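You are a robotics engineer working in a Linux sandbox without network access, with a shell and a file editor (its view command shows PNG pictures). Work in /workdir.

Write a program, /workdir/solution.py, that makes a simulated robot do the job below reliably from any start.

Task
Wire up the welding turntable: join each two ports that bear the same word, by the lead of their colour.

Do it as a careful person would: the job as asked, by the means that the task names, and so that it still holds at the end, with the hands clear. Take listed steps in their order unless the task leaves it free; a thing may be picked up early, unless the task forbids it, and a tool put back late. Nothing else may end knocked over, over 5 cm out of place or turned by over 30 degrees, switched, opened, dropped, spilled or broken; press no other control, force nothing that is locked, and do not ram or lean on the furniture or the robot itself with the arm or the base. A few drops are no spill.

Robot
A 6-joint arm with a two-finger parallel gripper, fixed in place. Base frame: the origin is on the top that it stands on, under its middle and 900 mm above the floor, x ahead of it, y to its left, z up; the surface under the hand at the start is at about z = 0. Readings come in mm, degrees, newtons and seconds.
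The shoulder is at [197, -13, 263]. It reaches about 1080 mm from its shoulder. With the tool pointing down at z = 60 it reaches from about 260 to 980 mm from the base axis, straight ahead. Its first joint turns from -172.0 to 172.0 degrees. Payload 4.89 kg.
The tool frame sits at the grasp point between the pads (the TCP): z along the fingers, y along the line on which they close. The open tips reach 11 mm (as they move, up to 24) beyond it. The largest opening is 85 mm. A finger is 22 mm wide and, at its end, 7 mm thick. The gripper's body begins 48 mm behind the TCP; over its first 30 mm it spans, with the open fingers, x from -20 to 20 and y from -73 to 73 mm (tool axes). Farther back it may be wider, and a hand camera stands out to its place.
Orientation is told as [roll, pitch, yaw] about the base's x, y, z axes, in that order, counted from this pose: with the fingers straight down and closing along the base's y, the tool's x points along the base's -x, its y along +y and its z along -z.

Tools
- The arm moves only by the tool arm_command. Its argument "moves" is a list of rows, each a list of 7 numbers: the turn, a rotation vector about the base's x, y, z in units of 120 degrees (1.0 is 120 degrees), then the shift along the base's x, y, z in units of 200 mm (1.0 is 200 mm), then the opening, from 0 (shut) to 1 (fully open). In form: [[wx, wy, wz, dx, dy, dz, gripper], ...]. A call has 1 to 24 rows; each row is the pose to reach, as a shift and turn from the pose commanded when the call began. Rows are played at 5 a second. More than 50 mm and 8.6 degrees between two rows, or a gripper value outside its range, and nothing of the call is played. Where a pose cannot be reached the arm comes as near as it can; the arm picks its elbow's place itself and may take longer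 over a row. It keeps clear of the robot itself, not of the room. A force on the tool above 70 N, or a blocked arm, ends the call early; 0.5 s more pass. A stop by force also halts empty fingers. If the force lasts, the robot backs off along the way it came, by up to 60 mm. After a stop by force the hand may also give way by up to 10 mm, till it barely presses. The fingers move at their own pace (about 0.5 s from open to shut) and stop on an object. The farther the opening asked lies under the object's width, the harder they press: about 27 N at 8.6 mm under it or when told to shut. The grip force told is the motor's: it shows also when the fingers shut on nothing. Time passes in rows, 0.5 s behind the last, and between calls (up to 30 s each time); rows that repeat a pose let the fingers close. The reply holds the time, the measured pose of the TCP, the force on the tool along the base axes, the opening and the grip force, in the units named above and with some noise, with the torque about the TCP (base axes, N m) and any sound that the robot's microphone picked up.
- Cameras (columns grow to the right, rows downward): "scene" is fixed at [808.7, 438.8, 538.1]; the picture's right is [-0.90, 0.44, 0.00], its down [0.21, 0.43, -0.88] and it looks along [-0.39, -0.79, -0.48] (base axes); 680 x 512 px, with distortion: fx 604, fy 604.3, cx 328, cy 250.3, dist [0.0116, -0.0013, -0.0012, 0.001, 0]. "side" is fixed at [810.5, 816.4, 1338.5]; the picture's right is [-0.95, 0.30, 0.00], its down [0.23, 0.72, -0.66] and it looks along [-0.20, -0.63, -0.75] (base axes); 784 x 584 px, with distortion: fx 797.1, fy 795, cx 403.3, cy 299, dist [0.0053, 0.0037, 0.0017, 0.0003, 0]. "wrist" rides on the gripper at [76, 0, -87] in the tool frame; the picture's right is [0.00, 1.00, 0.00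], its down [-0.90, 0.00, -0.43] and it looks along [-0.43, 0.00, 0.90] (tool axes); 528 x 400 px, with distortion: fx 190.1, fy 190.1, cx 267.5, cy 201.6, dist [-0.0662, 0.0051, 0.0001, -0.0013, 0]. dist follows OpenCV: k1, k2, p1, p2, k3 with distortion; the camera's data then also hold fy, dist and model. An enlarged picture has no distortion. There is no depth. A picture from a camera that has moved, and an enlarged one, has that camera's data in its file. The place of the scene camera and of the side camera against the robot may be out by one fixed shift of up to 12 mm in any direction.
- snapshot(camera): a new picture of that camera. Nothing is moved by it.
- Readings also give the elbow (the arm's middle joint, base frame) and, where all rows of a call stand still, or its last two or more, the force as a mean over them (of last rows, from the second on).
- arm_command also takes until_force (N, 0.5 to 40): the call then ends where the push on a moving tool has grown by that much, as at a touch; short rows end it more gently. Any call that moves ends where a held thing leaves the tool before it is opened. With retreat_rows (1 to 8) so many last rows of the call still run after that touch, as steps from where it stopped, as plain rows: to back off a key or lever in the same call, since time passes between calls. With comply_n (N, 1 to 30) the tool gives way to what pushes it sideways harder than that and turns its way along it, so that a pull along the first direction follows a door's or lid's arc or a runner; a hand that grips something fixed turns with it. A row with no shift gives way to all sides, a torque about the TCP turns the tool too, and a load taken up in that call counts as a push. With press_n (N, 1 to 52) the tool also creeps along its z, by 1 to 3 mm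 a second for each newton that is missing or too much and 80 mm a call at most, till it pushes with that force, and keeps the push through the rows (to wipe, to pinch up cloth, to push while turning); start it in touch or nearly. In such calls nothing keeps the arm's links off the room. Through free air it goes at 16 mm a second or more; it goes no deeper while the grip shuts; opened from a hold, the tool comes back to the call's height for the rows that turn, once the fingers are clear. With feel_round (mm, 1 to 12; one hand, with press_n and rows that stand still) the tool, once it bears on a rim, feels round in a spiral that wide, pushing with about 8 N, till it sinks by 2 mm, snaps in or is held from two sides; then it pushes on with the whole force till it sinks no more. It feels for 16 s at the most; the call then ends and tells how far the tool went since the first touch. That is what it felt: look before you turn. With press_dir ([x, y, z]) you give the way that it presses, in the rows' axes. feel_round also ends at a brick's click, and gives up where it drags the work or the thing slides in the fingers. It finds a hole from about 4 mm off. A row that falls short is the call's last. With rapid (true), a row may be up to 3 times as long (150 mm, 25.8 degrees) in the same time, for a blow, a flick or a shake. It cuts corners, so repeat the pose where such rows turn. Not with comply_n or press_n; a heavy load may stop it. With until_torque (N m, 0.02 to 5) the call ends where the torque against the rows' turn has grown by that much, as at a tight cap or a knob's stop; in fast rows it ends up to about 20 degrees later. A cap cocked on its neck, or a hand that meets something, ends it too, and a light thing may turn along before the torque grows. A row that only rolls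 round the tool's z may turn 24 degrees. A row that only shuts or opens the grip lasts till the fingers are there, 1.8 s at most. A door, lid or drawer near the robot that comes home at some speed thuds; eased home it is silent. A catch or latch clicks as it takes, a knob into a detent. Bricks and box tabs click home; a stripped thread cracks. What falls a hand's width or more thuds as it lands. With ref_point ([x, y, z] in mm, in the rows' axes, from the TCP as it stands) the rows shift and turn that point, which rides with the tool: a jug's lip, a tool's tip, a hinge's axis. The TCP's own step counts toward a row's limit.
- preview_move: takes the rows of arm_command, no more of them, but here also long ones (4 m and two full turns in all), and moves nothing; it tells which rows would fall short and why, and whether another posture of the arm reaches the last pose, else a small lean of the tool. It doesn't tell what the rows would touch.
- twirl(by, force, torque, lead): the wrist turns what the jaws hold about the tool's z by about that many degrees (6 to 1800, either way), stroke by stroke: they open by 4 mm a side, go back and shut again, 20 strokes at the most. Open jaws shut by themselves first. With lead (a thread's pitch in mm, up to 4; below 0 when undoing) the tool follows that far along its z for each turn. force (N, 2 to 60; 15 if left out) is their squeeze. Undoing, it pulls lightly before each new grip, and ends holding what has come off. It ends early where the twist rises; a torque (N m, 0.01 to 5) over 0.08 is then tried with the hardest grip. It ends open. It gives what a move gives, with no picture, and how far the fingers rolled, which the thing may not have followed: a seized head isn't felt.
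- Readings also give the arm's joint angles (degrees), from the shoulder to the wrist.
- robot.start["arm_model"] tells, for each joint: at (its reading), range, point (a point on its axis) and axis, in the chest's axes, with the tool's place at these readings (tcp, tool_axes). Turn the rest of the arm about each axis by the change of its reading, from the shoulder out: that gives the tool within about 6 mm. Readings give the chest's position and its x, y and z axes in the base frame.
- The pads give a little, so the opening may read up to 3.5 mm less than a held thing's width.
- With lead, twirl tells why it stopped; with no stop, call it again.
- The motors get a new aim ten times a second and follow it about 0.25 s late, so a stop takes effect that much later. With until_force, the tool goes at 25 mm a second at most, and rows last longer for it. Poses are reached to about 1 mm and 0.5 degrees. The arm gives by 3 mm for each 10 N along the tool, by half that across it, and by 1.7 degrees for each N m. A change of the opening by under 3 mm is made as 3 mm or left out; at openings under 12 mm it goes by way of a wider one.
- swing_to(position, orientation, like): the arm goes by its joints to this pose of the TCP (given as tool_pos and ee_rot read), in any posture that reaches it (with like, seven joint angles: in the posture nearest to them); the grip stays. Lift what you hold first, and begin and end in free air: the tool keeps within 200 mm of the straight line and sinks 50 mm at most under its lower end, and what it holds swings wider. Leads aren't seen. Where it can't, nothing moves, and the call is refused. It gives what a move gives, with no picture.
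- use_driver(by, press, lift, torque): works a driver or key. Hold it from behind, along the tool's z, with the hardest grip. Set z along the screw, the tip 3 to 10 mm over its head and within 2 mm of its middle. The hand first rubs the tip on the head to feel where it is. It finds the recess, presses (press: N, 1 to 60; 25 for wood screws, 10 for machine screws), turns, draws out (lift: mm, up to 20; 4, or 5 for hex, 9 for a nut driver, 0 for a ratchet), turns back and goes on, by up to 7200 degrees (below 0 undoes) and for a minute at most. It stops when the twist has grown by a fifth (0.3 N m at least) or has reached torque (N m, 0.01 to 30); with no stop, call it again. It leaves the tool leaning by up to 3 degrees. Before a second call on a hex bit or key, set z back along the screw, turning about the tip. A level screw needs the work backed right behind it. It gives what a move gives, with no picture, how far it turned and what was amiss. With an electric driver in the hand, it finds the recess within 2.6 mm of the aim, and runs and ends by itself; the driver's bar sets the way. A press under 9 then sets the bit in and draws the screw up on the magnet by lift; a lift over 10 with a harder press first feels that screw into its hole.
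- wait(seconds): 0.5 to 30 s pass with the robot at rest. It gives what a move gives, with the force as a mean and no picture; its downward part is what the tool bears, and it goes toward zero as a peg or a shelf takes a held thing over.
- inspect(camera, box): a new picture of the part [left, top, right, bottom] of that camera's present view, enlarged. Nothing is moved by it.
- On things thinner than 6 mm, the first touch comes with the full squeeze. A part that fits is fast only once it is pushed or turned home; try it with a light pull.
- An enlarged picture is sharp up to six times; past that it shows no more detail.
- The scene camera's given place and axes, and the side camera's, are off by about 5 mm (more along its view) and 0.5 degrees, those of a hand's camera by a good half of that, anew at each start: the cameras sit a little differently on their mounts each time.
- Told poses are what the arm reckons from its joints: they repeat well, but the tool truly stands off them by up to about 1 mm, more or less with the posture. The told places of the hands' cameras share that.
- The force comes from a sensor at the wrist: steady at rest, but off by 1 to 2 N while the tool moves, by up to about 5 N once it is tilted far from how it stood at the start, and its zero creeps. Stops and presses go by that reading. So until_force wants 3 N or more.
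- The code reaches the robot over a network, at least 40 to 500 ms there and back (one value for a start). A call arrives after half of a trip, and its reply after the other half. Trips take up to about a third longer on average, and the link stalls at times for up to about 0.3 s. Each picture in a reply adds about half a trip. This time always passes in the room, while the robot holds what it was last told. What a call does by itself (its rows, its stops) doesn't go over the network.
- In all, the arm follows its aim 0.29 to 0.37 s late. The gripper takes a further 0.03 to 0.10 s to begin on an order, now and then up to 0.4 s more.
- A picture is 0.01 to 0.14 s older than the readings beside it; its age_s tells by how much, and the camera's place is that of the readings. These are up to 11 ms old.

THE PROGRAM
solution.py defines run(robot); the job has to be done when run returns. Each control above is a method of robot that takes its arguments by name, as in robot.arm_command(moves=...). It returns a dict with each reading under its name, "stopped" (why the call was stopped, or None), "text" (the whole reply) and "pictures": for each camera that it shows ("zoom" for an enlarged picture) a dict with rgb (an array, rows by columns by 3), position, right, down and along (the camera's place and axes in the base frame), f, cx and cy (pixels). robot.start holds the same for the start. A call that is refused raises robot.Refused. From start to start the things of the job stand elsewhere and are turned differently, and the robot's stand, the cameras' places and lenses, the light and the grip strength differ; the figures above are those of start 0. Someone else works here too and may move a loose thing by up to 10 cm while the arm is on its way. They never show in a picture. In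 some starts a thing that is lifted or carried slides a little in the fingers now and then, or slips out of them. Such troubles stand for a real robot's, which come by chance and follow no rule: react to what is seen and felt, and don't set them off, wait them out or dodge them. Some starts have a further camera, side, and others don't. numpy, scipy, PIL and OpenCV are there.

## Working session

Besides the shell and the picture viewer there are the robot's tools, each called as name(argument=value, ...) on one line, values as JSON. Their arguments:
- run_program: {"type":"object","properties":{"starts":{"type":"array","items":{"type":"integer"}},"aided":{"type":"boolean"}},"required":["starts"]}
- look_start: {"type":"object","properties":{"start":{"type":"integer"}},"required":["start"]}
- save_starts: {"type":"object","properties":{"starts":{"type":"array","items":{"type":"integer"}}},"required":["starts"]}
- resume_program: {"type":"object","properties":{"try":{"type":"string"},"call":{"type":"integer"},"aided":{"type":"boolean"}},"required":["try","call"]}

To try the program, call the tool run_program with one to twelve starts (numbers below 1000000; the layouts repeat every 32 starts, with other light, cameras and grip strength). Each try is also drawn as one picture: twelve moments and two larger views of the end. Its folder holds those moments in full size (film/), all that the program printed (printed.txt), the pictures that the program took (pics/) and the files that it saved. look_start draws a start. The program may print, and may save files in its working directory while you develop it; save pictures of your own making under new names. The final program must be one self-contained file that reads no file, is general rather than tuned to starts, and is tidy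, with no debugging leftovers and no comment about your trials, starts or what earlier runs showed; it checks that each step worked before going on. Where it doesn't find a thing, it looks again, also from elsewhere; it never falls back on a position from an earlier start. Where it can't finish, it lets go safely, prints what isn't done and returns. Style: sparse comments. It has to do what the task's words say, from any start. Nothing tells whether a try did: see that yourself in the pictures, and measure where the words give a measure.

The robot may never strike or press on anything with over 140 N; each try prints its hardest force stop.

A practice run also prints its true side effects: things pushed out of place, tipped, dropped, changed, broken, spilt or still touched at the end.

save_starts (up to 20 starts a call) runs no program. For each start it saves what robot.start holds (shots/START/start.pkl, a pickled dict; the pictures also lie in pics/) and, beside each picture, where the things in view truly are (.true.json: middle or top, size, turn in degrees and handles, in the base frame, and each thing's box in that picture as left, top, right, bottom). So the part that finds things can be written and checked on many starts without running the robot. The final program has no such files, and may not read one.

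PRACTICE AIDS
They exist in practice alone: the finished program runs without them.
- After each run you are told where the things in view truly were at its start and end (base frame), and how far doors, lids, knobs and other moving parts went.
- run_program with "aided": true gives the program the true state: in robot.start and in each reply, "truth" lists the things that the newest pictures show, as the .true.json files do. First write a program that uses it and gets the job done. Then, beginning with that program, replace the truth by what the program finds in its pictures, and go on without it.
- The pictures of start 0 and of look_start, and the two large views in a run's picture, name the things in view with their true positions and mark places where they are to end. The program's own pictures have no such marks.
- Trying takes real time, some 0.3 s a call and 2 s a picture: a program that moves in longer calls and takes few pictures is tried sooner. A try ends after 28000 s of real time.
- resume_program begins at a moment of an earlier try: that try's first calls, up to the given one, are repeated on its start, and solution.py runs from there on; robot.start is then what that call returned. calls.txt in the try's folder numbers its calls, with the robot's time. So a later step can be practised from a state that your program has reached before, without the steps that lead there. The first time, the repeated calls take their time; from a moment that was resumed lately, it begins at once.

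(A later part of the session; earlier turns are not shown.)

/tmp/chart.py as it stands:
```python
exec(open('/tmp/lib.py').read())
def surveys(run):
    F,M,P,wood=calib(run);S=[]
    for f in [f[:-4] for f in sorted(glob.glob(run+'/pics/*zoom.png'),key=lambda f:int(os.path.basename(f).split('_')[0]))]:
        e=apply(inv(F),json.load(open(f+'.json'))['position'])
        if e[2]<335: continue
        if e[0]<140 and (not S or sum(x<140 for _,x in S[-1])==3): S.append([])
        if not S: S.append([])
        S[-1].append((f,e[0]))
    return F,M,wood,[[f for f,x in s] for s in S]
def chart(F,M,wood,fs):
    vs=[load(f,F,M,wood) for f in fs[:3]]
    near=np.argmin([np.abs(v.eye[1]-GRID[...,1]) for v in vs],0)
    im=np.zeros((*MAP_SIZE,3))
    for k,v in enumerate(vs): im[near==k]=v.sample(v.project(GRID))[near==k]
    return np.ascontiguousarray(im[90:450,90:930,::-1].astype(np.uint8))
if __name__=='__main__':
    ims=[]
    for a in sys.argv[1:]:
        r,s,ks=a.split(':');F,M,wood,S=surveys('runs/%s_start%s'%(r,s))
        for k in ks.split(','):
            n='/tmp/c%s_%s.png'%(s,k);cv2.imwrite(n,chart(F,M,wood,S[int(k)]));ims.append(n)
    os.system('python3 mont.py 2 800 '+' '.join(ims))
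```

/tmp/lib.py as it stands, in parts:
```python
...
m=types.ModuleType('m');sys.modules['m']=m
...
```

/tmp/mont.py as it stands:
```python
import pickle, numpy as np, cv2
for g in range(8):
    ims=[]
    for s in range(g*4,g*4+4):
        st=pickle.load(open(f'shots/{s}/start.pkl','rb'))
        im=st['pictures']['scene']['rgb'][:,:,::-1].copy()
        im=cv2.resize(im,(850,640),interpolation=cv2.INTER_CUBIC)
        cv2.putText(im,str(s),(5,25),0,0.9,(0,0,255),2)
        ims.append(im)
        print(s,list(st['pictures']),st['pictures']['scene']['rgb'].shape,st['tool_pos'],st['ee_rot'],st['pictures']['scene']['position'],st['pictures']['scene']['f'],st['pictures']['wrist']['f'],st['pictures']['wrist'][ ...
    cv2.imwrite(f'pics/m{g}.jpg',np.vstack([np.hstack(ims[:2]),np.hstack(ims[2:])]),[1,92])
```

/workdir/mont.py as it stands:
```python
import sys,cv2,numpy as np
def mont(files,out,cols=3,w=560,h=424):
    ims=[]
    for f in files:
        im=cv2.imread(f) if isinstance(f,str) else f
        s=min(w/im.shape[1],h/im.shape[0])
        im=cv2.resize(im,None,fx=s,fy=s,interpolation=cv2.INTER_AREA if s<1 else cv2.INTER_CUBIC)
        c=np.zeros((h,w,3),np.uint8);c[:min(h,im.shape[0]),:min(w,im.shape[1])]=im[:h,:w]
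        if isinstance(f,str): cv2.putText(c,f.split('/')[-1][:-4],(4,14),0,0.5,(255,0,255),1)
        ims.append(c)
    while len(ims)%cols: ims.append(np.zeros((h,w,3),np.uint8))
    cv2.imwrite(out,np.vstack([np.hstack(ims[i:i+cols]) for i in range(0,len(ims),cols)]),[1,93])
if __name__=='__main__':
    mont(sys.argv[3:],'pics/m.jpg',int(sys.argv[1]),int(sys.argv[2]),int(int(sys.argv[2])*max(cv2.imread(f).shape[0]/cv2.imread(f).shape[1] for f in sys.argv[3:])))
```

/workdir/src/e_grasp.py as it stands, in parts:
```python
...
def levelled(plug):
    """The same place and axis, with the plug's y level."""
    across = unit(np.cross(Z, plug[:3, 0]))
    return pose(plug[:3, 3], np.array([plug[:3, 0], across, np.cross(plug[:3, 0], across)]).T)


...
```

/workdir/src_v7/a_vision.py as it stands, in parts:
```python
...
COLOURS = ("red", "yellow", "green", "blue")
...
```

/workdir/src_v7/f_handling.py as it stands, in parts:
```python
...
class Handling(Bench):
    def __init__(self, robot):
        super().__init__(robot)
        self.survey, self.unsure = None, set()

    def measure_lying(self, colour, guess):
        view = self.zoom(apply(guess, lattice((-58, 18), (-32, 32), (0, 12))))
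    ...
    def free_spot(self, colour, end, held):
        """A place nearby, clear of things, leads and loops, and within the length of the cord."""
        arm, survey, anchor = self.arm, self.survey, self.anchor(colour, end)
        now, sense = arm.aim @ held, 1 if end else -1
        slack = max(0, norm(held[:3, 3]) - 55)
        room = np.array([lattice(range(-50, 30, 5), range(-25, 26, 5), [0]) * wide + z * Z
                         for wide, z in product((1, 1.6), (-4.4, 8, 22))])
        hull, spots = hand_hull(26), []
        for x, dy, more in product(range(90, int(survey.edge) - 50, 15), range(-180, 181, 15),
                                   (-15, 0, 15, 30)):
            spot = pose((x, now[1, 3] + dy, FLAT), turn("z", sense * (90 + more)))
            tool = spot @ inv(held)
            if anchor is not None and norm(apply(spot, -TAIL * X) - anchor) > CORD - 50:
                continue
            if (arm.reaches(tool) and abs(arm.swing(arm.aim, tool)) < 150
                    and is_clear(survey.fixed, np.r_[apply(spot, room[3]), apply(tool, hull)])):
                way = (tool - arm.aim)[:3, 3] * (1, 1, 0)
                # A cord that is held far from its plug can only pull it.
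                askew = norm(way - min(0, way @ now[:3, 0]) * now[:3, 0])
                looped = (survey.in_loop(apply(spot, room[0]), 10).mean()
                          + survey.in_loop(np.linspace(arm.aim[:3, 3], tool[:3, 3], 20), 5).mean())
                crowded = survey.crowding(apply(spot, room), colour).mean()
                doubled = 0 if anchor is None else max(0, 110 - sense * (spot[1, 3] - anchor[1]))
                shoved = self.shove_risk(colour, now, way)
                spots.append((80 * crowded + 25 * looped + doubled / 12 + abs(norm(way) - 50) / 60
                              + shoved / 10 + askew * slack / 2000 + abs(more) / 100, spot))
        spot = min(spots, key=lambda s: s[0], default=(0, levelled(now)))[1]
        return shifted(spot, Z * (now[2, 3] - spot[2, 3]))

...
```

run_program(starts=[1064])

```text
start 1064: the program ran to its end; ended at 865 s after 369 calls; force stops 0; side effects: none; picture: runs/031_start1064/film.png
truly, at the start (base frame, mm): red lead middle [345.0, 313.0, 3.0]; red plug middle [523.0, 307.0, 7.0], turned -92.0 degrees; red plug middle [166.0, 318.0, 7.0], turned -92.0 degrees; yellow lead middle [361.0, 197.0, 3.0]; yellow plug middle [546.0, 188.0, 7.0], turned -84.0 degrees; yellow plug middle [176.0, 233.0, 7.0], turned -99.0 degrees; blue lead middle [510.0, 346.0, 3.0]; blue plug middle [699.0, 334.0, 7.0], turned -94.0 degrees; blue plug middle [322.0, 359.0, 7.0], turned -94.0 degrees; green lead middle [451.0, 223.0, 5.0]; green plug middle [638.0, 222.0, 7.0], turned -101.0 degrees; green plug middle [276.0, 163.0, 8.0], turned -68.0 degrees
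truly, at the end (base frame, mm): red lead middle [610.0, 234.0, 28.0]; red plug middle [696.0, 144.0, 40.0], turned -180.0 degrees; red plug middle [536.0, 144.0, 40.0], turned 1.0 degrees; yellow lead middle [524.0, 230.0, 26.0]; yellow plug middle [609.0, 134.0, 40.0], turned -178.0 degrees; yellow plug middle [488.0, 134.0, 40.0], turned 0.0 degrees; blue lead middle [346.0, 241.0, 29.0]; blue plug middle [392.0, 134.0, 40.0], turned -180.0 degrees; blue plug middle [310.0, 134.0, 40.0], turned 1.0 degrees; green lead middle [326.0, 221.0, 25.0]; green plug middle [440.0, 134.0, 40.0], turned 180.0 degrees; green plug middle [230.0, 134.0, 40.0], turned 179.0 degrees; vice jaw middle [30.0, 390.0, 70.0], slid to 0.0 (shut 0.0, open 80.0); vice screw bar middle [30.0, 465.0, 46.0], turned to -0.0 degrees (shut 0.0, open 200.0); right workbench drawer middle [271.0, 205.0, -122.0], slid to 0.0 (shut 0.0, open 415.0)
truly, parts that move: right workbench drawer slides from 0 (shut) to 415 (open) mm: 0 at the start, 0 to 0 on the way, 0 at the end; left workbench drawer slides from 0 (shut) to 415 (open) mm: 0 at the start, 0 to 0 on the way, 0 at the end; vice jaw slides from 0 (shut) to 80 (open) mm: 0 at the start, 0 to 0 on the way, 0 at the end; vice screw bar turns from 0 (shut) to 200 (open) degrees: -0 at the start, -0 to -0 on the way, -0 at the end
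setbacks {'y1': 1, 'g0': 4} presses 0 gaps -0.11885230113670578 0.1375982799227174
```

```bash
cd /workdir && ./sb.sh 031 1064 | grep -v seats; grep 'option green 0' runs/031_start1064/trace.txt | tr '\n' ';' | sed 's/   option green 0//g'; python3 /tmp/chart.py 031:1064:4,5,6,8,9,11 && python3 - <<'E'
import cv2
im=cv2.imread('/workdir/pics/m.jpg');cv2.imwrite('/workdir/pics/m.jpg',cv2.resize(im,None,fx=.75,fy=.75,interpolation=cv2.INTER_AREA))
E
```

```text
# 1064 0:y0 @61,-88/-84 | 1:y1 @92,161/107 c5 stop(110,144,44) back put90,50 stop(84,29,26) | 2:y1 @74,75/109 | 3:g1 @88,174/112 | 4:tug g0 @122,38 c4 put105,57 | 5:tug g0 @46,45 c2 put90,45 | 6:r0 @186,-76/-89 | 7:r1 @212,44/76 | 8:tug g0 @72,37 c0 put90,53 | 9:b1 @231,148/86 | 10:b0 @226,-109/-74 | 11:tug g0 @76,31 c0 put195,-14 | 12:g0 @204,-12/-72
 27.5 (0.0, True) 9.0; 20.8 (0.0, True) 9.0; 20.9 (0.0, True) 9.0; 20.5 (0.0, True) 9.0; 9.0 None 0; 11.0 None inf; 13.0 None 0; 13.0 None 0; 13.0 None 0; 15.0 None 5.0; 15.0 None 5.0; 15.0 None 5.0; 8.0 (0.0, True) inf;
```

View /workdir/pics/m.jpg

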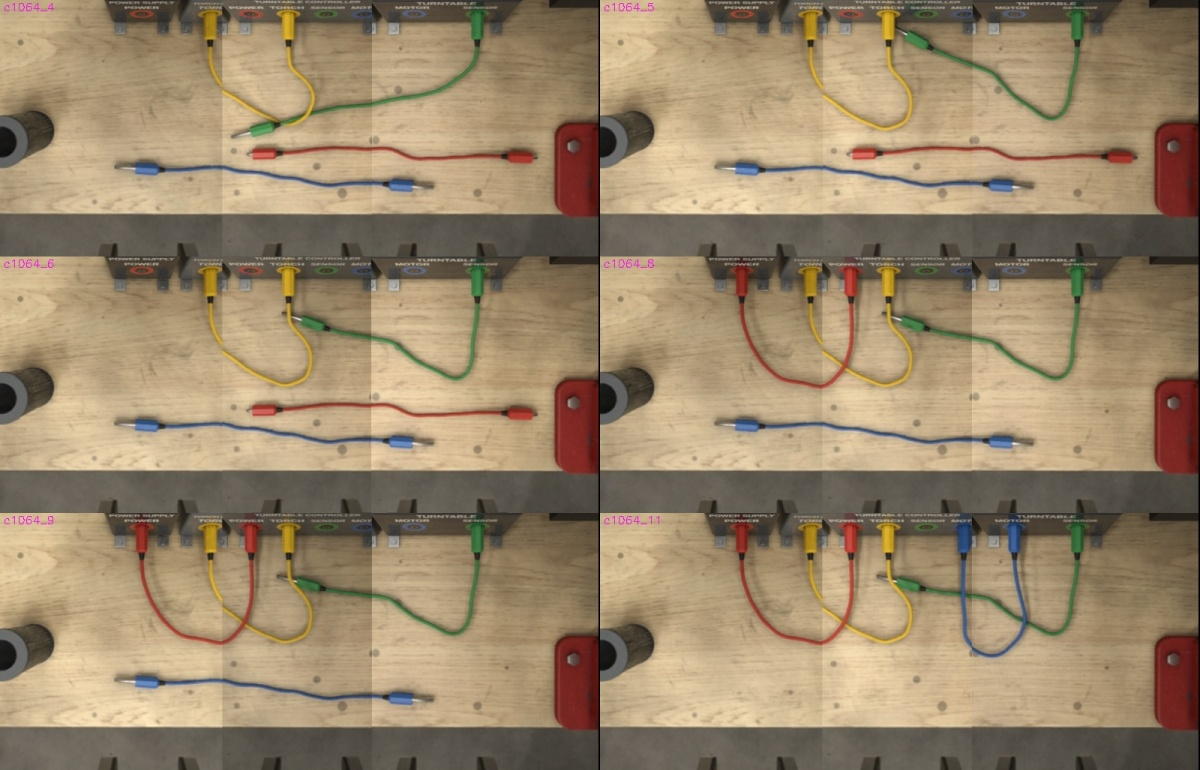

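```bash
cd /workdir && python3 - <<'E'
def sub(f,a,b):
    p='src/'+f;s=open(p).read();assert s.count(a)==1,(f,a,s.count(a));open(p,'w').write(s.replace(a,b))
sub('f_handling.py','''        self.survey, self.unsure = None, set()
''','''        self.survey, self.unsure = None, set()
        self.used_spots = {key: [] for key in product(COLOURS, (0, 1))}
''')
sub('f_handling.py','''                spots.append((80 * crowded + 25 * looped + doubled / 12 + abs(norm(way) - 50) / 60
                              + shoved / 10 + askew * slack / 2000 + abs(more) / 100, spot))
        spot = min(spots, key=lambda s: s[0], default=(0, levelled(now)))[1]
''','''                used = sum(norm(spot[:3, 3] - old) < 40 for old in self.used_spots[colour, end])
                cost = 80 * crowded + 25 * looped + 3 * used + doubled / 12 + shoved / 10
                cost += abs(norm(way) - 50) / 60 + askew * slack / 2000 + abs(more) / 100
                spots.append((cost, spot))
        spot = min(spots, key=lambda s: s[0], default=(0, levelled(now)))[1]
        self.used_spots[colour, end].append(spot[:3, 3])
''')
E
python3 build.py
```

```text
1622 lines
```

run_program(starts=[1096])

```text
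start 1096: the program ran to its end; ended at 886 s after 379 calls; force stops 0; side effects: none; picture: runs/032_start1096/film.png
truly, at the start (base frame, mm): red lead middle [345.0, 313.0, 3.0]; red plug middle [523.0, 307.0, 7.0], turned -92.0 degrees; red plug middle [166.0, 318.0, 7.0], turned -92.0 degrees; yellow lead middle [361.0, 197.0, 3.0]; yellow plug middle [546.0, 188.0, 7.0], turned -84.0 degrees; yellow plug middle [176.0, 233.0, 7.0], turned -99.0 degrees; blue lead middle [510.0, 346.0, 3.0]; blue plug middle [699.0, 334.0, 7.0], turned -94.0 degrees; blue plug middle [322.0, 359.0, 7.0], turned -94.0 degrees; green lead middle [451.0, 223.0, 5.0]; green plug middle [638.0, 222.0, 7.0], turned -101.0 degrees; green plug middle [276.0, 163.0, 8.0], turned -68.0 degrees; vice screw bar middle [30.0, 465.0, 46.0], turned to -0.0 degrees (shut 0.0, open 200.0); vice jaw middle [30.0, 390.0, 70.0], slid to 0.0 (shut 0.0, open 80.0)
truly, at the end (base frame, mm): red lead middle [610.0, 234.0, 28.0]; red plug middle [696.0, 144.0, 40.0], turned -179.0 degrees; red plug middle [536.0, 144.0, 40.0], turned 0.0 degrees; yellow lead middle [523.0, 228.0, 24.0]; yellow plug middle [609.0, 134.0, 40.0], turned -4.0 degrees; yellow plug middle [488.0, 134.0, 40.0], turned 0.0 degrees; blue lead middle [346.0, 240.0, 27.0]; blue plug middle [392.0, 134.0, 40.0], turned -180.0 degrees; blue plug middle [310.0, 134.0, 40.0], turned 1.0 degrees; green lead middle [327.0, 223.0, 27.0]; green plug middle [440.0, 134.0, 40.0], turned 180.0 degrees; green plug middle [230.0, 134.0, 40.0], turned 1.0 degrees; vice jaw middle [30.0, 390.0, 70.0], slid to 0.0 (shut 0.0, open 80.0); vice screw bar middle [30.0, 465.0, 46.0], turned to -0.0 degrees (shut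 0.0, open 200.0); right workbench drawer middle [271.0, 205.0, -122.0], slid to 0.0 (shut 0.0, open 415.0)
truly, parts that move: vice screw bar turns from 0 (shut) to 200 (open) degrees: -0 at the start, -0 to -0 on the way, -0 at the end; vice jaw slides from 0 (shut) to 80 (open) mm: 0 at the start, 0 to 0 on the way, 0 at the end; right workbench drawer slides from 0 (shut) to 415 (open) mm: 0 at the start, 0 to 0 on the way, 0 at the end; left workbench drawer slides from 0 (shut) to 415 (open) mm: 0 at the start, 0 to 0 on the way, 0 at the end
setbacks {'y1': 1, 'g0': 4} presses 0 gaps -0.07219578087224238 0.08522540093825132
```

```bash
cd /workdir && ./sb.sh 032 1096 | grep -v seats; grep 'option green 0' runs/032_start1096/trace.txt | tr '\n' ';' | sed 's/   option green 0//g'
```

```text
# 1096 0:y0 @60,-88/-84 | 1:y1 @90,161/105 stop(108,144,26) blk stop(96,140,26) blk put90,24 | 2:y1 @78,55/102 | 3:g1 @69,168/114 | 4:tug g0 @120,32 c3 put105,60 | 5:tug g0 @71,44 c1 put90,101 | 6:tug g0 @55,60 c2 put135,100 REACH REACH REACH | 7:r0 @191,-75/-86 | 8:r1 @212,45/77 | 9:b1 @231,149/86 | 10:b0 @226,-108/-74 | 11:tug g0 @114,42 c0 put195,-4 | 12:g0 @203,-1/-73
 27.5 (0.0, True) 9.0; 21.2 (0.4, True) 9.0; 22.1 (0.0, True) 9.0; 21.7 (0.0, True) 9.0; 9.0 None 0; 11.0 None 0; 13.0 None 5.0; 15.0 None 0; 15.0 None 0; 15.0 None 0; 15.0 None 0; 15.0 None 0; 8.0 (0.0, True) inf;
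```

run_program(starts=[1024,1025,1026,1028,1029,1030,1031,1033,1034,1035,1036,1037])

```text
start 1024: the program ran to its end; ended at 794 s after 308 calls; force stops 0; side effects: none; picture: runs/033_start1024/film.png
truly, at the start (base frame, mm): red lead middle [564.0, -138.0, 3.0]; red plug middle [690.0, -265.0, 7.0], turned -135.0 degrees; red plug middle [439.0, -11.0, 7.0], turned -135.0 degrees; yellow lead middle [495.0, -250.0, 3.0]; yellow plug middle [645.0, -365.0, 7.0], turned -127.0 degrees; yellow plug middle [345.0, -135.0, 7.0], turned -127.0 degrees; blue lead middle [546.0, -41.0, 3.0]; blue plug middle [687.0, -167.0, 7.0], turned -132.0 degrees; blue plug middle [405.0, 84.0, 7.0], turned -132.0 degrees; green lead middle [608.0, -231.0, 3.0]; green plug middle [743.0, -364.0, 7.0], turned -134.0 degrees; green plug middle [473.0, -99.0, 7.0], turned -134.0 degrees; vice jaw middle [332.0, 219.0, 70.0], slid to 0.0 (shut 0.0, open 80.0); vice screw bar middle [385.0, 272.0, 46.0], turned to -0.0 degrees (shut 0.0, open 200.0)
truly, at the end (base frame, mm): red lead middle [633.0, -301.0, 28.0]; red plug middle [629.0, -426.0, 40.0], turned 136.0 degrees; red plug middle [516.0, -313.0, 40.0], turned -45.0 degrees; yellow lead middle [587.0, -251.0, 25.0]; yellow plug middle [561.0, -371.0, 40.0], turned 137.0 degrees; yellow plug middle [475.0, -286.0, 40.0], turned -45.0 degrees; blue lead middle [449.0, -110.0, 27.0]; blue plug middle [407.0, -218.0, 40.0], turned 135.0 degrees; blue plug middle [349.0, -160.0, 40.0], turned -44.0 degrees; green lead middle [428.0, -110.0, 27.0]; green plug middle [441.0, -252.0, 40.0], turned 136.0 degrees; green plug middle [292.0, -103.0, 40.0], turned -45.0 degrees; vice jaw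 middle [332.0, 219.0, 70.0], slid to 0.0 (shut 0.0, open 80.0); vice screw bar middle [385.0, 272.0, 46.0], turned to -0.0 degrees (shut 0.0, open 200.0); right workbench drawer middle [371.0, -83.0, -122.0], slid to 0.0 (shut 0.0, open 415.0)
truly, parts that move: vice jaw slides from 0 (shut) to 80 (open) mm: 0 at the start, 0 to 0 on the way, 0 at the end; vice screw bar turns from 0 (shut) to 200 (open) degrees: -0 at the start, -0 to -0 on the way, -0 at the end; right workbench drawer slides from 0 (shut) to 415 (open) mm: 0 at the start, 0 to 0 on the way, 0 at the end; left workbench drawer slides from 0 (shut) to 415 (open) mm: 0 at the start, 0 to 0 on the way, 0 at the end
setbacks {'g0': 1} presses 0 gaps -0.123331093857009 0.27390338917167634

start 1025: the program ran to its end; ended at 700 s after 312 calls; force stops 0; side effects: none; picture: runs/033_start1025/film.png
truly, at the start (base frame, mm): red lead middle [498.0, -68.0, 3.0]; red plug middle [623.0, -195.0, 7.0], turned -136.0 degrees; red plug middle [372.0, 60.0, 7.0], turned -136.0 degrees; yellow lead middle [478.0, -220.0, 3.0]; yellow plug middle [621.0, -343.0, 7.0], turned -131.0 degrees; yellow plug middle [335.0, -96.0, 7.0], turned -131.0 degrees; blue lead middle [594.0, -76.0, 3.0]; blue plug middle [728.0, -210.0, 7.0], turned -135.0 degrees; blue plug middle [460.0, 57.0, 7.0], turned -135.0 degrees; green lead middle [573.0, -203.0, 3.0]; green plug middle [709.0, -334.0, 7.0], turned -134.0 degrees; green plug middle [437.0, -71.0, 7.0], turned -134.0 degrees; vice jaw middle [332.0, 219.0, 70.0], slid to 0.0 (shut 0.0, open 80.0); vice screw bar middle [385.0, 272.0, 46.0], turned to -0.0 degrees (shut 0.0, open 200.0)
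truly, at the end (base frame, mm): red lead middle [633.0, -301.0, 28.0]; red plug middle [629.0, -426.0, 40.0], turned 135.0 degrees; red plug middle [516.0, -312.0, 40.0], turned -45.0 degrees; yellow lead middle [586.0, -250.0, 25.0]; yellow plug middle [560.0, -371.0, 40.0], turned 136.0 degrees; yellow plug middle [475.0, -286.0, 40.0], turned -44.0 degrees; blue lead middle [450.0, -110.0, 27.0]; blue plug middle [407.0, -218.0, 40.0], turned 135.0 degrees; blue plug middle [349.0, -160.0, 40.0], turned -45.0 degrees; green lead middle [428.0, -110.0, 27.0]; green plug middle [441.0, -252.0, 40.0], turned 135.0 degrees; green plug middle [292.0, -103.0, 40.0], turned -44.0 degrees; vice jaw middle [332.0, 219.0, 70.0], slid to 0.0 (shut 0.0, open 80.0); vice screw bar middle [385.0, 272.0, 46.0], turned to -0.0 degrees (shut 0.0, open 200.0); right workbench drawer middle [371.0, -83.0, -122.0], slid to 0.0 (shut 0.0, open 415.0)
truly, parts that move: vice jaw slides from 0 (shut) to 80 (open) mm: 0 at the start, 0 to 0 on the way, 0 at the end; vice screw bar turns from 0 (shut) to 200 (open) degrees: -0 at the start, -0 to -0 on the way, -0 at the end; right workbench drawer slides from 0 (shut) to 415 (open) mm: 0 at the start, 0 to 0 on the way, 0 at the end; left workbench drawer slides from 0 (shut) to 415 (open) mm: 0 at the start, 0 to 0 on the way, 0 at the end
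setbacks {'g0': 1} presses 0 gaps -0.06122850253037539 0.115981482414179

start 1026: the program ran to its end; ended at 781 s after 341 calls; force stops 0; side effects: none; picture: runs/033_start1026/film.png
truly, at the start (base frame, mm): red lead middle [511.0, -56.0, 3.0]; red plug middle [627.0, -192.0, 7.0], turned -139.0 degrees; red plug middle [395.0, 80.0, 7.0], turned -139.0 degrees; yellow lead middle [466.0, -226.0, 3.0]; yellow plug middle [586.0, -371.0, 7.0], turned -141.0 degrees; yellow plug middle [346.0, -79.0, 7.0], turned -141.0 degrees; blue lead middle [644.0, -160.0, 3.0]; blue plug middle [758.0, -312.0, 7.0], turned -143.0 degrees; blue plug middle [531.0, -10.0, 7.0], turned -143.0 degrees; green lead middle [544.0, -168.0, 3.0]; green plug middle [666.0, -313.0, 7.0], turned -140.0 degrees; green plug middle [422.0, -23.0, 7.0], turned -140.0 degrees; hammer middle [198.0, -368.0, 16.0], turned -45.0 degrees
truly, at the end (base frame, mm): red lead middle [633.0, -301.0, 31.0]; red plug middle [630.0, -425.0, 40.0], turned 136.0 degrees; red plug middle [516.0, -312.0, 40.0], turned -44.0 degrees; yellow lead middle [591.0, -254.0, 26.0]; yellow plug middle [561.0, -371.0, 40.0], turned 135.0 degrees; yellow plug middle [475.0, -286.0, 40.0], turned 135.0 degrees; blue lead middle [450.0, -110.0, 28.0]; blue plug middle [407.0, -218.0, 40.0], turned 134.0 degrees; blue plug middle [349.0, -160.0, 40.0], turned -44.0 degrees; green lead middle [428.0, -110.0, 28.0]; green plug middle [441.0, -252.0, 40.0], turned 135.0 degrees; green plug middle [293.0, -103.0, 40.0], turned -44.0 degrees; vice jaw middle [333.0, 220.0, 70.0], slid to 0.0 (shut 0.0, open 80.0); vice screw bar middle [385.0, 272.0, 46.0], turned to -0.0 degrees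 (shut 0.0, open 200.0); right workbench drawer middle [372.0, -82.0, -122.0], slid to 0.0 (shut 0.0, open 415.0)
truly, parts that move: right workbench drawer slides from 0 (shut) to 415 (open) mm: 0 at the start, 0 to 0 on the way, 0 at the end; vice jaw slides from 0 (shut) to 80 (open) mm: 0 at the start, 0 to 0 on the way, 0 at the end; vice screw bar turns from 0 (shut) to 200 (open) degrees: -0 at the start, -0 to -0 on the way, -0 at the end; left workbench drawer slides from 0 (shut) to 415 (open) mm: 0 at the start, 0 to 0 on the way, 0 at the end
setbacks {'r0': 1, 'y0': 2} presses 0 gaps -0.16134649782077612 0.09629178251110954

start 1028: the program ran to its end; ended at 881 s after 360 calls; force stops 0; side effects: none; picture: runs/033_start1028/film.png
truly, at the start (base frame, mm): red lead middle [519.0, -87.0, 3.0]; red plug middle [646.0, -212.0, 7.0], turned -134.0 degrees; red plug middle [391.0, 39.0, 7.0], turned -134.0 degrees; yellow lead middle [490.0, -233.0, 3.0]; yellow plug middle [604.0, -384.0, 7.0], turned -143.0 degrees; yellow plug middle [376.0, -82.0, 7.0], turned -143.0 degrees; blue lead middle [622.0, -158.0, 3.0]; blue plug middle [751.0, -296.0, 7.0], turned -137.0 degrees; blue plug middle [492.0, -20.0, 7.0], turned -137.0 degrees; green lead middle [582.0, -238.0, 3.0]; green plug middle [687.0, -394.0, 7.0], turned -146.0 degrees; green plug middle [476.0, -81.0, 7.0], turned -146.0 degrees; hammer middle [198.0, -368.0, 16.0], turned -45.0 degrees
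truly, at the end (base frame, mm): red lead middle [634.0, -301.0, 31.0]; red plug middle [630.0, -425.0, 40.0], turned 135.0 degrees; red plug middle [516.0, -312.0, 40.0], turned -44.0 degrees; yellow lead middle [595.0, -259.0, 30.0]; yellow plug middle [561.0, -371.0, 40.0], turned 134.0 degrees; yellow plug middle [475.0, -286.0, 40.0], turned 135.0 degrees; blue lead middle [450.0, -110.0, 28.0]; blue plug middle [407.0, -218.0, 40.0], turned 135.0 degrees; blue plug middle [349.0, -160.0, 40.0], turned -45.0 degrees; green lead middle [428.0, -110.0, 27.0]; green plug middle [441.0, -252.0, 40.0], turned 136.0 degrees; green plug middle [293.0, -103.0, 40.0], turned -44.0 degrees; vice jaw middle [333.0, 220.0, 70.0], slid to 0.0 (shut 0.0, open 80.0); vice screw bar middle [385.0, 272.0, 46.0], turned to -0.0 degrees (shut 0.0, open 200.0); right workbench drawer middle [372.0, -82.0, -122.0], slid to 0.0 (shut 0.0, open 415.0)
truly, parts that move: right workbench drawer slides from 0 (shut) to 415 (open) mm: 0 at the start, 0 to 0 on the way, 0 at the end; left workbench drawer slides from 0 (shut) to 415 (open) mm: 0 at the start, 0 to 0 on the way, 0 at the end; vice jaw slides from 0 (shut) to 80 (open) mm: 0 at the start, 0 to 0 on the way, 0 at the end; vice screw bar turns from 0 (shut) to 200 (open) degrees: -0 at the start, -0 to -0 on the way, -0 at the end
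setbacks {'r0': 1, 'y0': 2, 'y1': 1} presses 0 gaps -0.06037368811796226 0.06785553823292269

start 1029: the program ran to its end; ended at 749 s after 316 calls; force stops 0; side effects: none; picture: runs/033_start1029/film.png
truly, at the start (base frame, mm): red lead middle [555.0, 312.0, 3.0]; red plug middle [734.0, 304.0, 7.0], turned -93.0 degrees; red plug middle [377.0, 321.0, 7.0], turned -93.0 degrees; yellow lead middle [439.0, 189.0, 3.0]; yellow plug middle [626.0, 209.0, 7.0], turned -84.0 degrees; yellow plug middle [251.0, 169.0, 7.0], turned -84.0 degrees; blue lead middle [411.0, 344.0, 3.0]; blue plug middle [600.0, 346.0, 7.0], turned -90.0 degrees; blue plug middle [222.0, 343.0, 7.0], turned -90.0 degrees; green lead middle [481.0, 272.0, 3.0]; green plug middle [669.0, 258.0, 7.0], turned -94.0 degrees; green plug middle [292.0, 285.0, 7.0], turned -94.0 degrees; hammer middle [350.0, -120.0, 16.0], turned 0.0 degrees
truly, at the end (base frame, mm): red lead middle [611.0, 235.0, 28.0]; red plug middle [696.0, 144.0, 40.0], turned -180.0 degrees; red plug middle [536.0, 144.0, 40.0], turned 0.0 degrees; yellow lead middle [542.0, 238.0, 25.0]; yellow plug middle [609.0, 134.0, 40.0], turned -180.0 degrees; yellow plug middle [488.0, 134.0, 40.0], turned 0.0 degrees; blue lead middle [346.0, 240.0, 28.0]; blue plug middle [392.0, 134.0, 40.0], turned 180.0 degrees; blue plug middle [310.0, 134.0, 40.0], turned 0.0 degrees; green lead middle [331.0, 225.0, 27.0]; green plug middle [440.0, 134.0, 40.0], turned -180.0 degrees; green plug middle [230.0, 134.0, 40.0], turned 0.0 degrees; vice jaw middle [30.0, 390.0, 70.0], slid to 0.0 (shut 0.0, open 80.0); vice screw bar middle [30.0, 465.0, 46.0], turned to -0.0 degrees (shut 0.0, open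 200.0); right workbench drawer middle [271.0, 205.0, -122.0], slid to 0.0 (shut 0.0, open 415.0)
truly, parts that move: right workbench drawer slides from 0 (shut) to 415 (open) mm: 0 at the start, 0 to 0 on the way, 0 at the end; left workbench drawer slides from 0 (shut) to 415 (open) mm: 0 at the start, 0 to 0 on the way, 0 at the end; vice jaw slides from 0 (shut) to 80 (open) mm: 0 at the start, 0 to 0 on the way, 0 at the end; vice screw bar turns from 0 (shut) to 200 (open) degrees: -0 at the start, -0 to -0 on the way, -0 at the end
setbacks {'g0': 1} presses 0 gaps -0.21805767334784953 0.12269212776648428

start 1030: the program ran to its end; ended at 776 s after 321 calls; force stops 0; side effects: none; picture: runs/033_start1030/film.png
truly, at the start (base frame, mm): red lead middle [455.0, -127.0, 3.0]; red plug middle [574.0, -260.0, 7.0], turned -138.0 degrees; red plug middle [335.0, 6.0, 7.0], turned -138.0 degrees; yellow lead middle [472.0, -220.0, 3.0]; yellow plug middle [614.0, -344.0, 7.0], turned -131.0 degrees; yellow plug middle [330.0, -94.0, 7.0], turned -131.0 degrees; blue lead middle [592.0, -85.0, 3.0]; blue plug middle [717.0, -227.0, 7.0], turned -139.0 degrees; blue plug middle [467.0, 57.0, 7.0], turned -139.0 degrees; green lead middle [596.0, -248.0, 3.0]; green plug middle [709.0, -399.0, 7.0], turned -143.0 degrees; green plug middle [482.0, -97.0, 7.0], turned -143.0 degrees; hammer middle [198.0, -368.0, 16.0], turned -45.0 degrees
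truly, at the end (base frame, mm): red lead middle [633.0, -301.0, 28.0]; red plug middle [630.0, -425.0, 40.0], turned 136.0 degrees; red plug middle [516.0, -312.0, 40.0], turned -44.0 degrees; yellow lead middle [587.0, -250.0, 25.0]; yellow plug middle [561.0, -371.0, 40.0], turned 136.0 degrees; yellow plug middle [475.0, -286.0, 40.0], turned -45.0 degrees; blue lead middle [450.0, -110.0, 27.0]; blue plug middle [407.0, -218.0, 40.0], turned 135.0 degrees; blue plug middle [349.0, -160.0, 40.0], turned -45.0 degrees; green lead middle [428.0, -110.0, 28.0]; green plug middle [441.0, -252.0, 40.0], turned 135.0 degrees; green plug middle [293.0, -103.0, 40.0], turned -45.0 degrees; vice jaw middle [333.0, 220.0, 70.0], slid to 0.0 (shut 0.0, open 80.0); vice screw bar middle [385.0, 272.0, 46.0], turned to -0.0 degrees (shut 0.0, open 200.0); right workbench drawer middle [372.0, -82.0, -122.0], slid to 0.0 (shut 0.0, open 415.0)
truly, parts that move: right workbench drawer slides from 0 (shut) to 415 (open) mm: 0 at the start, 0 to 0 on the way, 0 at the end; left workbench drawer slides from 0 (shut) to 415 (open) mm: 0 at the start, 0 to 0 on the way, 0 at the end; vice jaw slides from 0 (shut) to 80 (open) mm: 0 at the start, 0 to 0 on the way, 0 at the end; vice screw bar turns from 0 (shut) to 200 (open) degrees: -0 at the start, -0 to -0 on the way, -0 at the end
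setbacks {'r0': 1, 'g0': 1} presses 0 gaps -0.1486774094301536 0.12796860571787372

start 1031: the program ran to its end; ended at 805 s after 308 calls; force stops 0; side effects: none; picture: runs/033_start1031/film.png
truly, at the start (base frame, mm): red lead middle [655.0, -205.0, 3.0]; red plug middle [774.0, -338.0, 7.0], turned -138.0 degrees; red plug middle [536.0, -71.0, 7.0], turned -138.0 degrees; yellow lead middle [441.0, -144.0, 3.0]; yellow plug middle [538.0, -306.0, 7.0], turned -149.0 degrees; yellow plug middle [344.0, 19.0, 7.0], turned -149.0 degrees; blue lead middle [620.0, -131.0, 3.0]; blue plug middle [755.0, -263.0, 7.0], turned -134.0 degrees; blue plug middle [485.0, 2.0, 7.0], turned -134.0 degrees; green lead middle [581.0, -247.0, 3.0]; green plug middle [702.0, -392.0, 7.0], turned -140.0 degrees; green plug middle [459.0, -103.0, 7.0], turned -140.0 degrees; vice jaw middle [333.0, 220.0, 70.0], slid to 0.0 (shut 0.0, open 80.0); vice screw bar middle [385.0, 272.0, 46.0], turned to -0.0 degrees (shut 0.0, open 200.0)
truly, at the end (base frame, mm): red lead middle [633.0, -301.0, 28.0]; red plug middle [630.0, -425.0, 40.0], turned 136.0 degrees; red plug middle [516.0, -312.0, 40.0], turned -45.0 degrees; yellow lead middle [587.0, -250.0, 25.0]; yellow plug middle [561.0, -371.0, 40.0], turned 135.0 degrees; yellow plug middle [475.0, -286.0, 40.0], turned -45.0 degrees; blue lead middle [450.0, -110.0, 27.0]; blue plug middle [407.0, -218.0, 40.0], turned 135.0 degrees; blue plug middle [349.0, -160.0, 40.0], turned -44.0 degrees; green lead middle [428.0, -110.0, 27.0]; green plug middle [441.0, -252.0, 40.0], turned 136.0 degrees; green plug middle [293.0, -103.0, 40.0], turned -45.0 degrees; vice jaw middle [333.0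, 220.0, 70.0], slid to 0.0 (shut 0.0, open 80.0); vice screw bar middle [385.0, 272.0, 46.0], turned to -0.0 degrees (shut 0.0, open 200.0); right workbench drawer middle [372.0, -82.0, -122.0], slid to 0.0 (shut 0.0, open 415.0)
truly, parts that move: vice jaw slides from 0 (shut) to 80 (open) mm: 0 at the start, 0 to 0 on the way, 0 at the end; vice screw bar turns from 0 (shut) to 200 (open) degrees: -0 at the start, -0 to -0 on the way, -0 at the end; right workbench drawer slides from 0 (shut) to 415 (open) mm: 0 at the start, 0 to 0 on the way, 0 at the end; left workbench drawer slides from 0 (shut) to 415 (open) mm: 0 at the start, 0 to 0 on the way, 0 at the end
setbacks {'y0': 1} presses 0 gaps -0.1745020145665347 0.09099063074466068

start 1033: the program ran to its end; ended at 809 s after 363 calls; force stops 0; side effects: none; picture: runs/033_start1033/film.png
truly, at the start (base frame, mm): red lead middle [575.0, -146.0, 3.0]; red plug middle [701.0, -273.0, 7.0], turned -135.0 degrees; red plug middle [449.0, -20.0, 7.0], turned -135.0 degrees; yellow lead middle [470.0, -198.0, 3.0]; yellow plug middle [593.0, -342.0, 7.0], turned -139.0 degrees; yellow plug middle [347.0, -55.0, 7.0], turned -139.0 degrees; blue lead middle [567.0, -47.0, 3.0]; blue plug middle [696.0, -185.0, 7.0], turned -137.0 degrees; blue plug middle [438.0, 91.0, 7.0], turned -137.0 degrees; green lead middle [519.0, -284.0, 3.0]; green plug middle [659.0, -411.0, 7.0], turned -132.0 degrees; green plug middle [379.0, -157.0, 7.0], turned -132.0 degrees; hammer middle [198.0, -368.0, 16.0], turned -45.0 degrees
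truly, at the end (base frame, mm): red lead middle [633.0, -301.0, 28.0]; red plug middle [630.0, -425.0, 40.0], turned 136.0 degrees; red plug middle [516.0, -312.0, 40.0], turned -45.0 degrees; yellow lead middle [593.0, -255.0, 24.0]; yellow plug middle [561.0, -371.0, 40.0], turned -51.0 degrees; yellow plug middle [475.0, -285.0, 40.0], turned -45.0 degrees; blue lead middle [449.0, -109.0, 30.0]; blue plug middle [407.0, -218.0, 40.0], turned 135.0 degrees; blue plug middle [349.0, -160.0, 40.0], turned -44.0 degrees; green lead middle [433.0, -114.0, 29.0]; green plug middle [441.0, -252.0, 40.0], turned 135.0 degrees; green plug middle [293.0, -103.0, 40.0], turned 135.0 degrees; vice jaw middle [333.0, 220.0, 70.0], slid to 0.0 (shut 0.0, open 80.0); vice screw bar middle [385.0, 272.0, 46.0], turned to -0.0 degrees (shut 0.0, open 200.0); right workbench drawer middle [372.0, -82.0, -122.0], slid to 0.0 (shut 0.0, open 415.0)
truly, parts that move: right workbench drawer slides from 0 (shut) to 415 (open) mm: 0 at the start, 0 to 0 on the way, 0 at the end; vice jaw slides from 0 (shut) to 80 (open) mm: 0 at the start, 0 to 0 on the way, 0 at the end; vice screw bar turns from 0 (shut) to 200 (open) degrees: -0 at the start, -0 to -0 on the way, -0 at the end; left workbench drawer slides from 0 (shut) to 415 (open) mm: 0 at the start, 0 to 0 on the way, 0 at the end
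setbacks {'y1': 1, 'g0': 1, 'g1': 2} presses 0 gaps -0.11798097019579046 0.2012738182862872

start 1034: the program ran to its end; ended at 796 s after 329 calls; force stops 0; side effects: none; picture: runs/033_start1034/film.png
truly, at the start (base frame, mm): red lead middle [657.0, -199.0, 3.0]; red plug middle [790.0, -319.0, 7.0], turned -132.0 degrees; red plug middle [524.0, -79.0, 7.0], turned -132.0 degrees; yellow lead middle [431.0, -153.0, 5.0]; yellow plug middle [579.0, -270.0, 8.0], turned -136.0 degrees; yellow plug middle [282.0, -37.0, 7.0], turned -128.0 degrees; blue lead middle [557.0, -65.0, 3.0]; blue plug middle [700.0, -189.0, 7.0], turned -131.0 degrees; blue plug middle [414.0, 58.0, 7.0], turned -131.0 degrees; green lead middle [529.0, -240.0, 3.0]; green plug middle [627.0, -402.0, 7.0], turned -149.0 degrees; green plug middle [431.0, -79.0, 7.0], turned -149.0 degrees; hammer middle [198.0, -368.0, 16.0], turned -45.0 degrees; ear defenders middle [587.0, -756.0, 41.0], turned -135.0 degrees
truly, at the end (base frame, mm): red lead middle [633.0, -301.0, 28.0]; red plug middle [630.0, -425.0, 40.0], turned 135.0 degrees; red plug middle [516.0, -312.0, 40.0], turned -45.0 degrees; yellow lead middle [587.0, -250.0, 25.0]; yellow plug middle [561.0, -371.0, 40.0], turned 135.0 degrees; yellow plug middle [475.0, -286.0, 40.0], turned -45.0 degrees; blue lead middle [450.0, -110.0, 28.0]; blue plug middle [407.0, -218.0, 40.0], turned 134.0 degrees; blue plug middle [349.0, -160.0, 40.0], turned -44.0 degrees; green lead middle [428.0, -110.0, 28.0]; green plug middle [441.0, -252.0, 40.0], turned 135.0 degrees; green plug middle [293.0, -103.0, 40.0], turned -44.0 degrees; vice jaw middle [333.0, 220.0, 70.0], slid to 0.0 (shut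 0.0, open 80.0); vice screw bar middle [385.0, 272.0, 46.0], turned to -0.0 degrees (shut 0.0, open 200.0); right workbench drawer middle [372.0, -82.0, -122.0], slid to 0.0 (shut 0.0, open 415.0)
truly, parts that move: right workbench drawer slides from 0 (shut) to 415 (open) mm: 0 at the start, 0 to 0 on the way, 0 at the end; vice jaw slides from 0 (shut) to 80 (open) mm: 0 at the start, 0 to 0 on the way, 0 at the end; vice screw bar turns from 0 (shut) to 200 (open) degrees: -0 at the start, -0 to -0 on the way, -0 at the end; left workbench drawer slides from 0 (shut) to 415 (open) mm: 0 at the start, 0 to 0 on the way, 0 at the end
setbacks {'y1': 1, 'g0': 1} presses 0 gaps -0.1385027229953552 0.18885484777865402

start 1035: the program ran to its end; ended at 824 s after 354 calls; force stops 0; side effects: none; picture: runs/033_start1035/film.png
truly, at the start (base frame, mm): red lead middle [560.0, 291.0, 3.0]; red plug middle [739.0, 283.0, 7.0], turned -93.0 degrees; red plug middle [382.0, 299.0, 7.0], turned -93.0 degrees; yellow lead middle [559.0, 209.0, 3.0]; yellow plug middle [748.0, 214.0, 7.0], turned -88.0 degrees; yellow plug middle [370.0, 204.0, 7.0], turned -88.0 degrees; blue lead middle [385.0, 356.0, 3.0]; blue plug middle [574.0, 349.0, 7.0], turned -92.0 degrees; blue plug middle [196.0, 364.0, 7.0], turned -92.0 degrees; green lead middle [365.0, 224.0, 3.0]; green plug middle [548.0, 270.0, 7.0], turned -76.0 degrees; green plug middle [181.0, 178.0, 7.0], turned -76.0 degrees; vice jaw middle [30.0, 390.0, 70.0], slid to 0.0 (shut 0.0, open 80.0); vice screw bar middle [30.0, 465.0, 46.0], turned to -0.0 degrees (shut 0.0, open 200.0)
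truly, at the end (base frame, mm): red lead middle [610.0, 234.0, 29.0]; red plug middle [696.0, 144.0, 40.0], turned -179.0 degrees; red plug middle [536.0, 144.0, 40.0], turned 0.0 degrees; yellow lead middle [542.0, 238.0, 25.0]; yellow plug middle [609.0, 134.0, 40.0], turned -180.0 degrees; yellow plug middle [488.0, 134.0, 40.0], turned 1.0 degrees; blue lead middle [346.0, 240.0, 27.0]; blue plug middle [392.0, 134.0, 40.0], turned -180.0 degrees; blue plug middle [310.0, 134.0, 40.0], turned 1.0 degrees; green lead middle [330.0, 225.0, 27.0]; green plug middle [440.0, 134.0, 40.0], turned -180.0 degrees; green plug middle [230.0, 134.0, 40.0], turned 0.0 degrees; vice jaw middle [30.0, 390.0, 70.0], slid to 0.0 (shut 0.0, open 80.0); vice screw bar middle [30.0, 465.0, 46.0], turned to -0.0 degrees (shut 0.0, open 200.0); right workbench drawer middle [271.0, 205.0, -122.0], slid to 0.0 (shut 0.0, open 415.0)
truly, parts that move: vice jaw slides from 0 (shut) to 80 (open) mm: 0 at the start, 0 to 0 on the way, 0 at the end; vice screw bar turns from 0 (shut) to 200 (open) degrees: -0 at the start, -0 to -0 on the way, -0 at the end; right workbench drawer slides from 0 (shut) to 415 (open) mm: 0 at the start, 0 to 0 on the way, 0 at the end; left workbench drawer slides from 0 (shut) to 415 (open) mm: 0 at the start, 0 to 0 on the way, 0 at the end
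setbacks {'g0': 2, 'g1': 1} presses 0 gaps -0.23268862619457822 0.17560716575181942

start 1036: the program ran to its end; ended at 777 s after 331 calls; force stops 0; side effects: none; picture: runs/033_start1036/film.png
truly, at the start (base frame, mm): red lead middle [559.0, 318.0, 3.0]; red plug middle [733.0, 361.0, 7.0], turned -79.0 degrees; red plug middle [383.0, 287.0, 7.0], turned -88.0 degrees; yellow lead middle [479.0, 186.0, 3.0]; yellow plug middle [668.0, 176.0, 7.0], turned -93.0 degrees; yellow plug middle [290.0, 197.0, 7.0], turned -93.0 degrees; blue lead middle [402.0, 334.0, 3.0]; blue plug middle [591.0, 338.0, 7.0], turned -87.0 degrees; blue plug middle [213.0, 335.0, 7.0], turned -91.0 degrees; green lead middle [368.0, 249.0, 3.0]; green plug middle [558.0, 251.0, 7.0], turned -89.0 degrees; green plug middle [180.0, 247.0, 7.0], turned -89.0 degrees; fresh filter middle [850.0, 283.0, 43.0], turned 180.0 degrees
truly, at the end (base frame, mm): red lead middle [610.0, 235.0, 29.0]; red plug middle [696.0, 144.0, 40.0], turned -179.0 degrees; red plug middle [536.0, 144.0, 40.0], turned -1.0 degrees; yellow lead middle [541.0, 238.0, 25.0]; yellow plug middle [609.0, 134.0, 40.0], turned -180.0 degrees; yellow plug middle [488.0, 134.0, 40.0], turned 0.0 degrees; blue lead middle [346.0, 240.0, 28.0]; blue plug middle [392.0, 134.0, 40.0], turned 180.0 degrees; blue plug middle [310.0, 134.0, 40.0], turned 0.0 degrees; green lead middle [330.0, 225.0, 27.0]; green plug middle [440.0, 134.0, 40.0], turned -180.0 degrees; green plug middle [230.0, 134.0, 40.0], turned 1.0 degrees; vice jaw middle [30.0, 390.0, 70.0], slid to 0.0 (shut 0.0, open 80.0); vice screw bar middle [30.0, 465.0, 46.0], turned to -0.0 degrees (shut 0.0, open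 200.0); right workbench drawer middle [271.0, 205.0, -122.0], slid to 0.0 (shut 0.0, open 415.0)
truly, parts that move: right workbench drawer slides from 0 (shut) to 415 (open) mm: 0 at the start, 0 to 0 on the way, 0 at the end; left workbench drawer slides from 0 (shut) to 415 (open) mm: 0 at the start, 0 to 0 on the way, 0 at the end; vice jaw slides from 0 (shut) to 80 (open) mm: 0 at the start, 0 to 0 on the way, 0 at the end; vice screw bar turns from 0 (shut) to 200 (open) degrees: -0 at the start, -0 to -0 on the way, -0 at the end
setbacks {'y0': 1, 'g0': 1} presses 0 gaps -0.14165055322889017 0.1722817965989906

start 1037: the program ran to its end; ended at 858 s after 346 calls; force stops 0; side effects: none; picture: runs/033_start1037/film.png
truly, at the start (base frame, mm): red lead middle [493.0, -53.0, 3.0]; red plug middle [621.0, -179.0, 7.0], turned -135.0 degrees; red plug middle [366.0, 73.0, 7.0], turned -135.0 degrees; yellow lead middle [560.0, -285.0, 3.0]; yellow plug middle [678.0, -433.0, 7.0], turned -141.0 degrees; yellow plug middle [442.0, -137.0, 7.0], turned -141.0 degrees; blue lead middle [611.0, -140.0, 3.0]; blue plug middle [747.0, -270.0, 7.0], turned -133.0 degrees; blue plug middle [482.0, -1.0, 7.0], turned -141.0 degrees; green lead middle [406.0, -153.0, 3.0]; green plug middle [512.0, -309.0, 8.0], turned -143.0 degrees; green plug middle [299.0, 3.0, 7.0], turned -146.0 degrees; right workbench drawer middle [372.0, -82.0, -122.0], slid to 0.0 (shut 0.0, open 415.0); hammer middle [198.0, -368.0, 16.0], turned -45.0 degrees; vice jaw middle [333.0, 220.0, 70.0], slid to 0.0 (shut 0.0, open 80.0)
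truly, at the end (base frame, mm): red lead middle [633.0, -301.0, 28.0]; red plug middle [630.0, -425.0, 40.0], turned 136.0 degrees; red plug middle [516.0, -312.0, 40.0], turned -44.0 degrees; yellow lead middle [587.0, -250.0, 24.0]; yellow plug middle [561.0, -371.0, 40.0], turned 135.0 degrees; yellow plug middle [475.0, -286.0, 40.0], turned -45.0 degrees; blue lead middle [447.0, -107.0, 29.0]; blue plug middle [407.0, -218.0, 40.0], turned 135.0 degrees; blue plug middle [349.0, -160.0, 40.0], turned -44.0 degrees; green lead middle [428.0, -109.0, 27.0]; green plug middle [441.0, -252.0, 40.0], turned 135.0 degrees; green plug middle [293.0, -103.0, 40.0], turned -45.0 degrees; vice jaw middle [333.0, 220.0, 70.0], slid to 0.0 (shut 0.0, open 80.0); vice screw bar middle [385.0, 272.0, 46.0], turned to -0.0 degrees (shut 0.0, open 200.0); right workbench drawer middle [372.0, -82.0, -122.0], slid to 0.0 (shut 0.0, open 415.0)
truly, parts that move: right workbench drawer slides from 0 (shut) to 415 (open) mm: 0 at the start, 0 to 0 on the way, 0 at the end; vice jaw slides from 0 (shut) to 80 (open) mm: 0 at the start, 0 to 0 on the way, 0 at the end; left workbench drawer slides from 0 (shut) to 415 (open) mm: 0 at the start, 0 to 0 on the way, 0 at the end; vice screw bar turns from 0 (shut) to 200 (open) degrees: -0 at the start, -0 to -0 on the way, -0 at the end
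setbacks {'y0': 1, 'y1': 1} presses 0 gaps -0.1788527308809612 0.3900766123776538
```

```bash
cd /workdir; awk '/^== /{k++} k==7&&/^==|^put|^   t/{print}' runs/032_start1096/trace.txt | cut -c1-260 | sed -n 1,14p; ./sb.sh 033 1024 1025 1026 1028 1029 1030 1031 1033 1034 1035 1036 1037 | grep -o 'HOOKED\|THUD\|POP\|FORCE\|LOST\|REACH\|nosnap\|held?[0-9.]*\|poor[0-9.]*' | sort | uniq -c
```

```text
== tug green 0 [55.4 59.8 26.9] [180.   20.   59.2] 1.6
   t445 [ 55.4  59.8 175. ] az59 [ 0. 20.] err [-0.2  0.   0.2] F [-0.3 -0.1  0.9] T [ 0.09 -0.06 -0.02] w 17.3 j7 46  
   t446 [ 55.4  59.8 175. ] az59 [ 0. 20.] err [-0.  -0.1  0.1] F [-0.2 -0.   0.9] T [ 0.07 -0.06 -0.01] w 17.3 j7 46  
   t450 [55.4 59.8 86.9] az59 [-0. 20.] err [-0.   0.5 -0.1] F [-0.4 -0.   0.9] T [ 0.06 -0.09  0.01] w 17.3 j7 46 {'until_force': 10} 
   t454 [55.4 59.8 26.9] az59 [-0. 20.] err [-0.   0.1  0.3] F [0.1 0.3 1.5] T [ 0.05 -0.02  0.  ] w 17.3 j7 46 {'until_force': 6} 
   t455 [55.4 59.9 27. ] az59 [-0. 20.] err [-0.1  0.2  0.2] F [-0.   0.1  1.6] T [ 0.07 -0.03  0.  ] w 3.6 j7 46  
   t457 [55.3 59.9 39. ] az59 [-0. 20.] err [ 0.   0.2 -0.6] F [-0.4  0.2  0.6] T [ 0.05 -0.08 -0.01] w 3.6 j7 46 {'until_force': 6} 
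put down [135.   99.6  19.5] [  0.   0. -75.]
   t464 [119.8 158.9  39. ] az108 [-0. 20.] err [ 0.4 -0.2  0.2] F [-0.4 -0.8  1.1] T [ 0.16 -0.05  0.01] w 3.6 j7 6 {'until_force': 6} 
   t466 [119.9 158.8  27.2] az108 [-0. 20.] err [ 0.4 -0.2 -0.2] F [-0.   0.4  1.7] T [ 0.    0.   -0.02] w 3.6 j7 6 {'until_force': 6} 
   t468 [119.9 158.8  27.2] az108 [-0. 20.] err [ 0.5 -0.3 -0.2] F [-0.6  0.7  1.5] T [-0.04 -0.07  0.01] w 25.6 j7 6  
   t469 [120.1 158.7 220. ] az108 [-0. 20.] err [  -0.     0.3 -167.9] F [0.1 0.1 0.5] T [ 0.02  0.02 -0.05] w 25.6 j7 6 {'until_force': 6} ["out of reach, approached as far as the arm can: row 1 (row 1: the arm would meet the robot's body; short by 13"]
   t470 [120.1 159.  220. ] az108 [ 0. 20.] err [   0.     0.  -167.9] F [-0.   0.3  0.4] T [-0.01  0.01 -0.05] w 25.6 j7 6 {'until_force': 6} ["out of reach, approached as far as the arm can: row 1 (row 1: the arm would meet the robot's body; short by 42"]
   t471 [176.5 190.  273.3] az-180 [0. 0.] err [ -56.4  -31.1 -220.3] F [-0.2  0.5  0.7] T [-0.02 -0.02 -0.04] w 25.6 j7 6  ["out of reach, approached as far as the arm can: row 1 (row 1: the arm would meet the robot's body; short by 17"]
      1 held?0.59
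```

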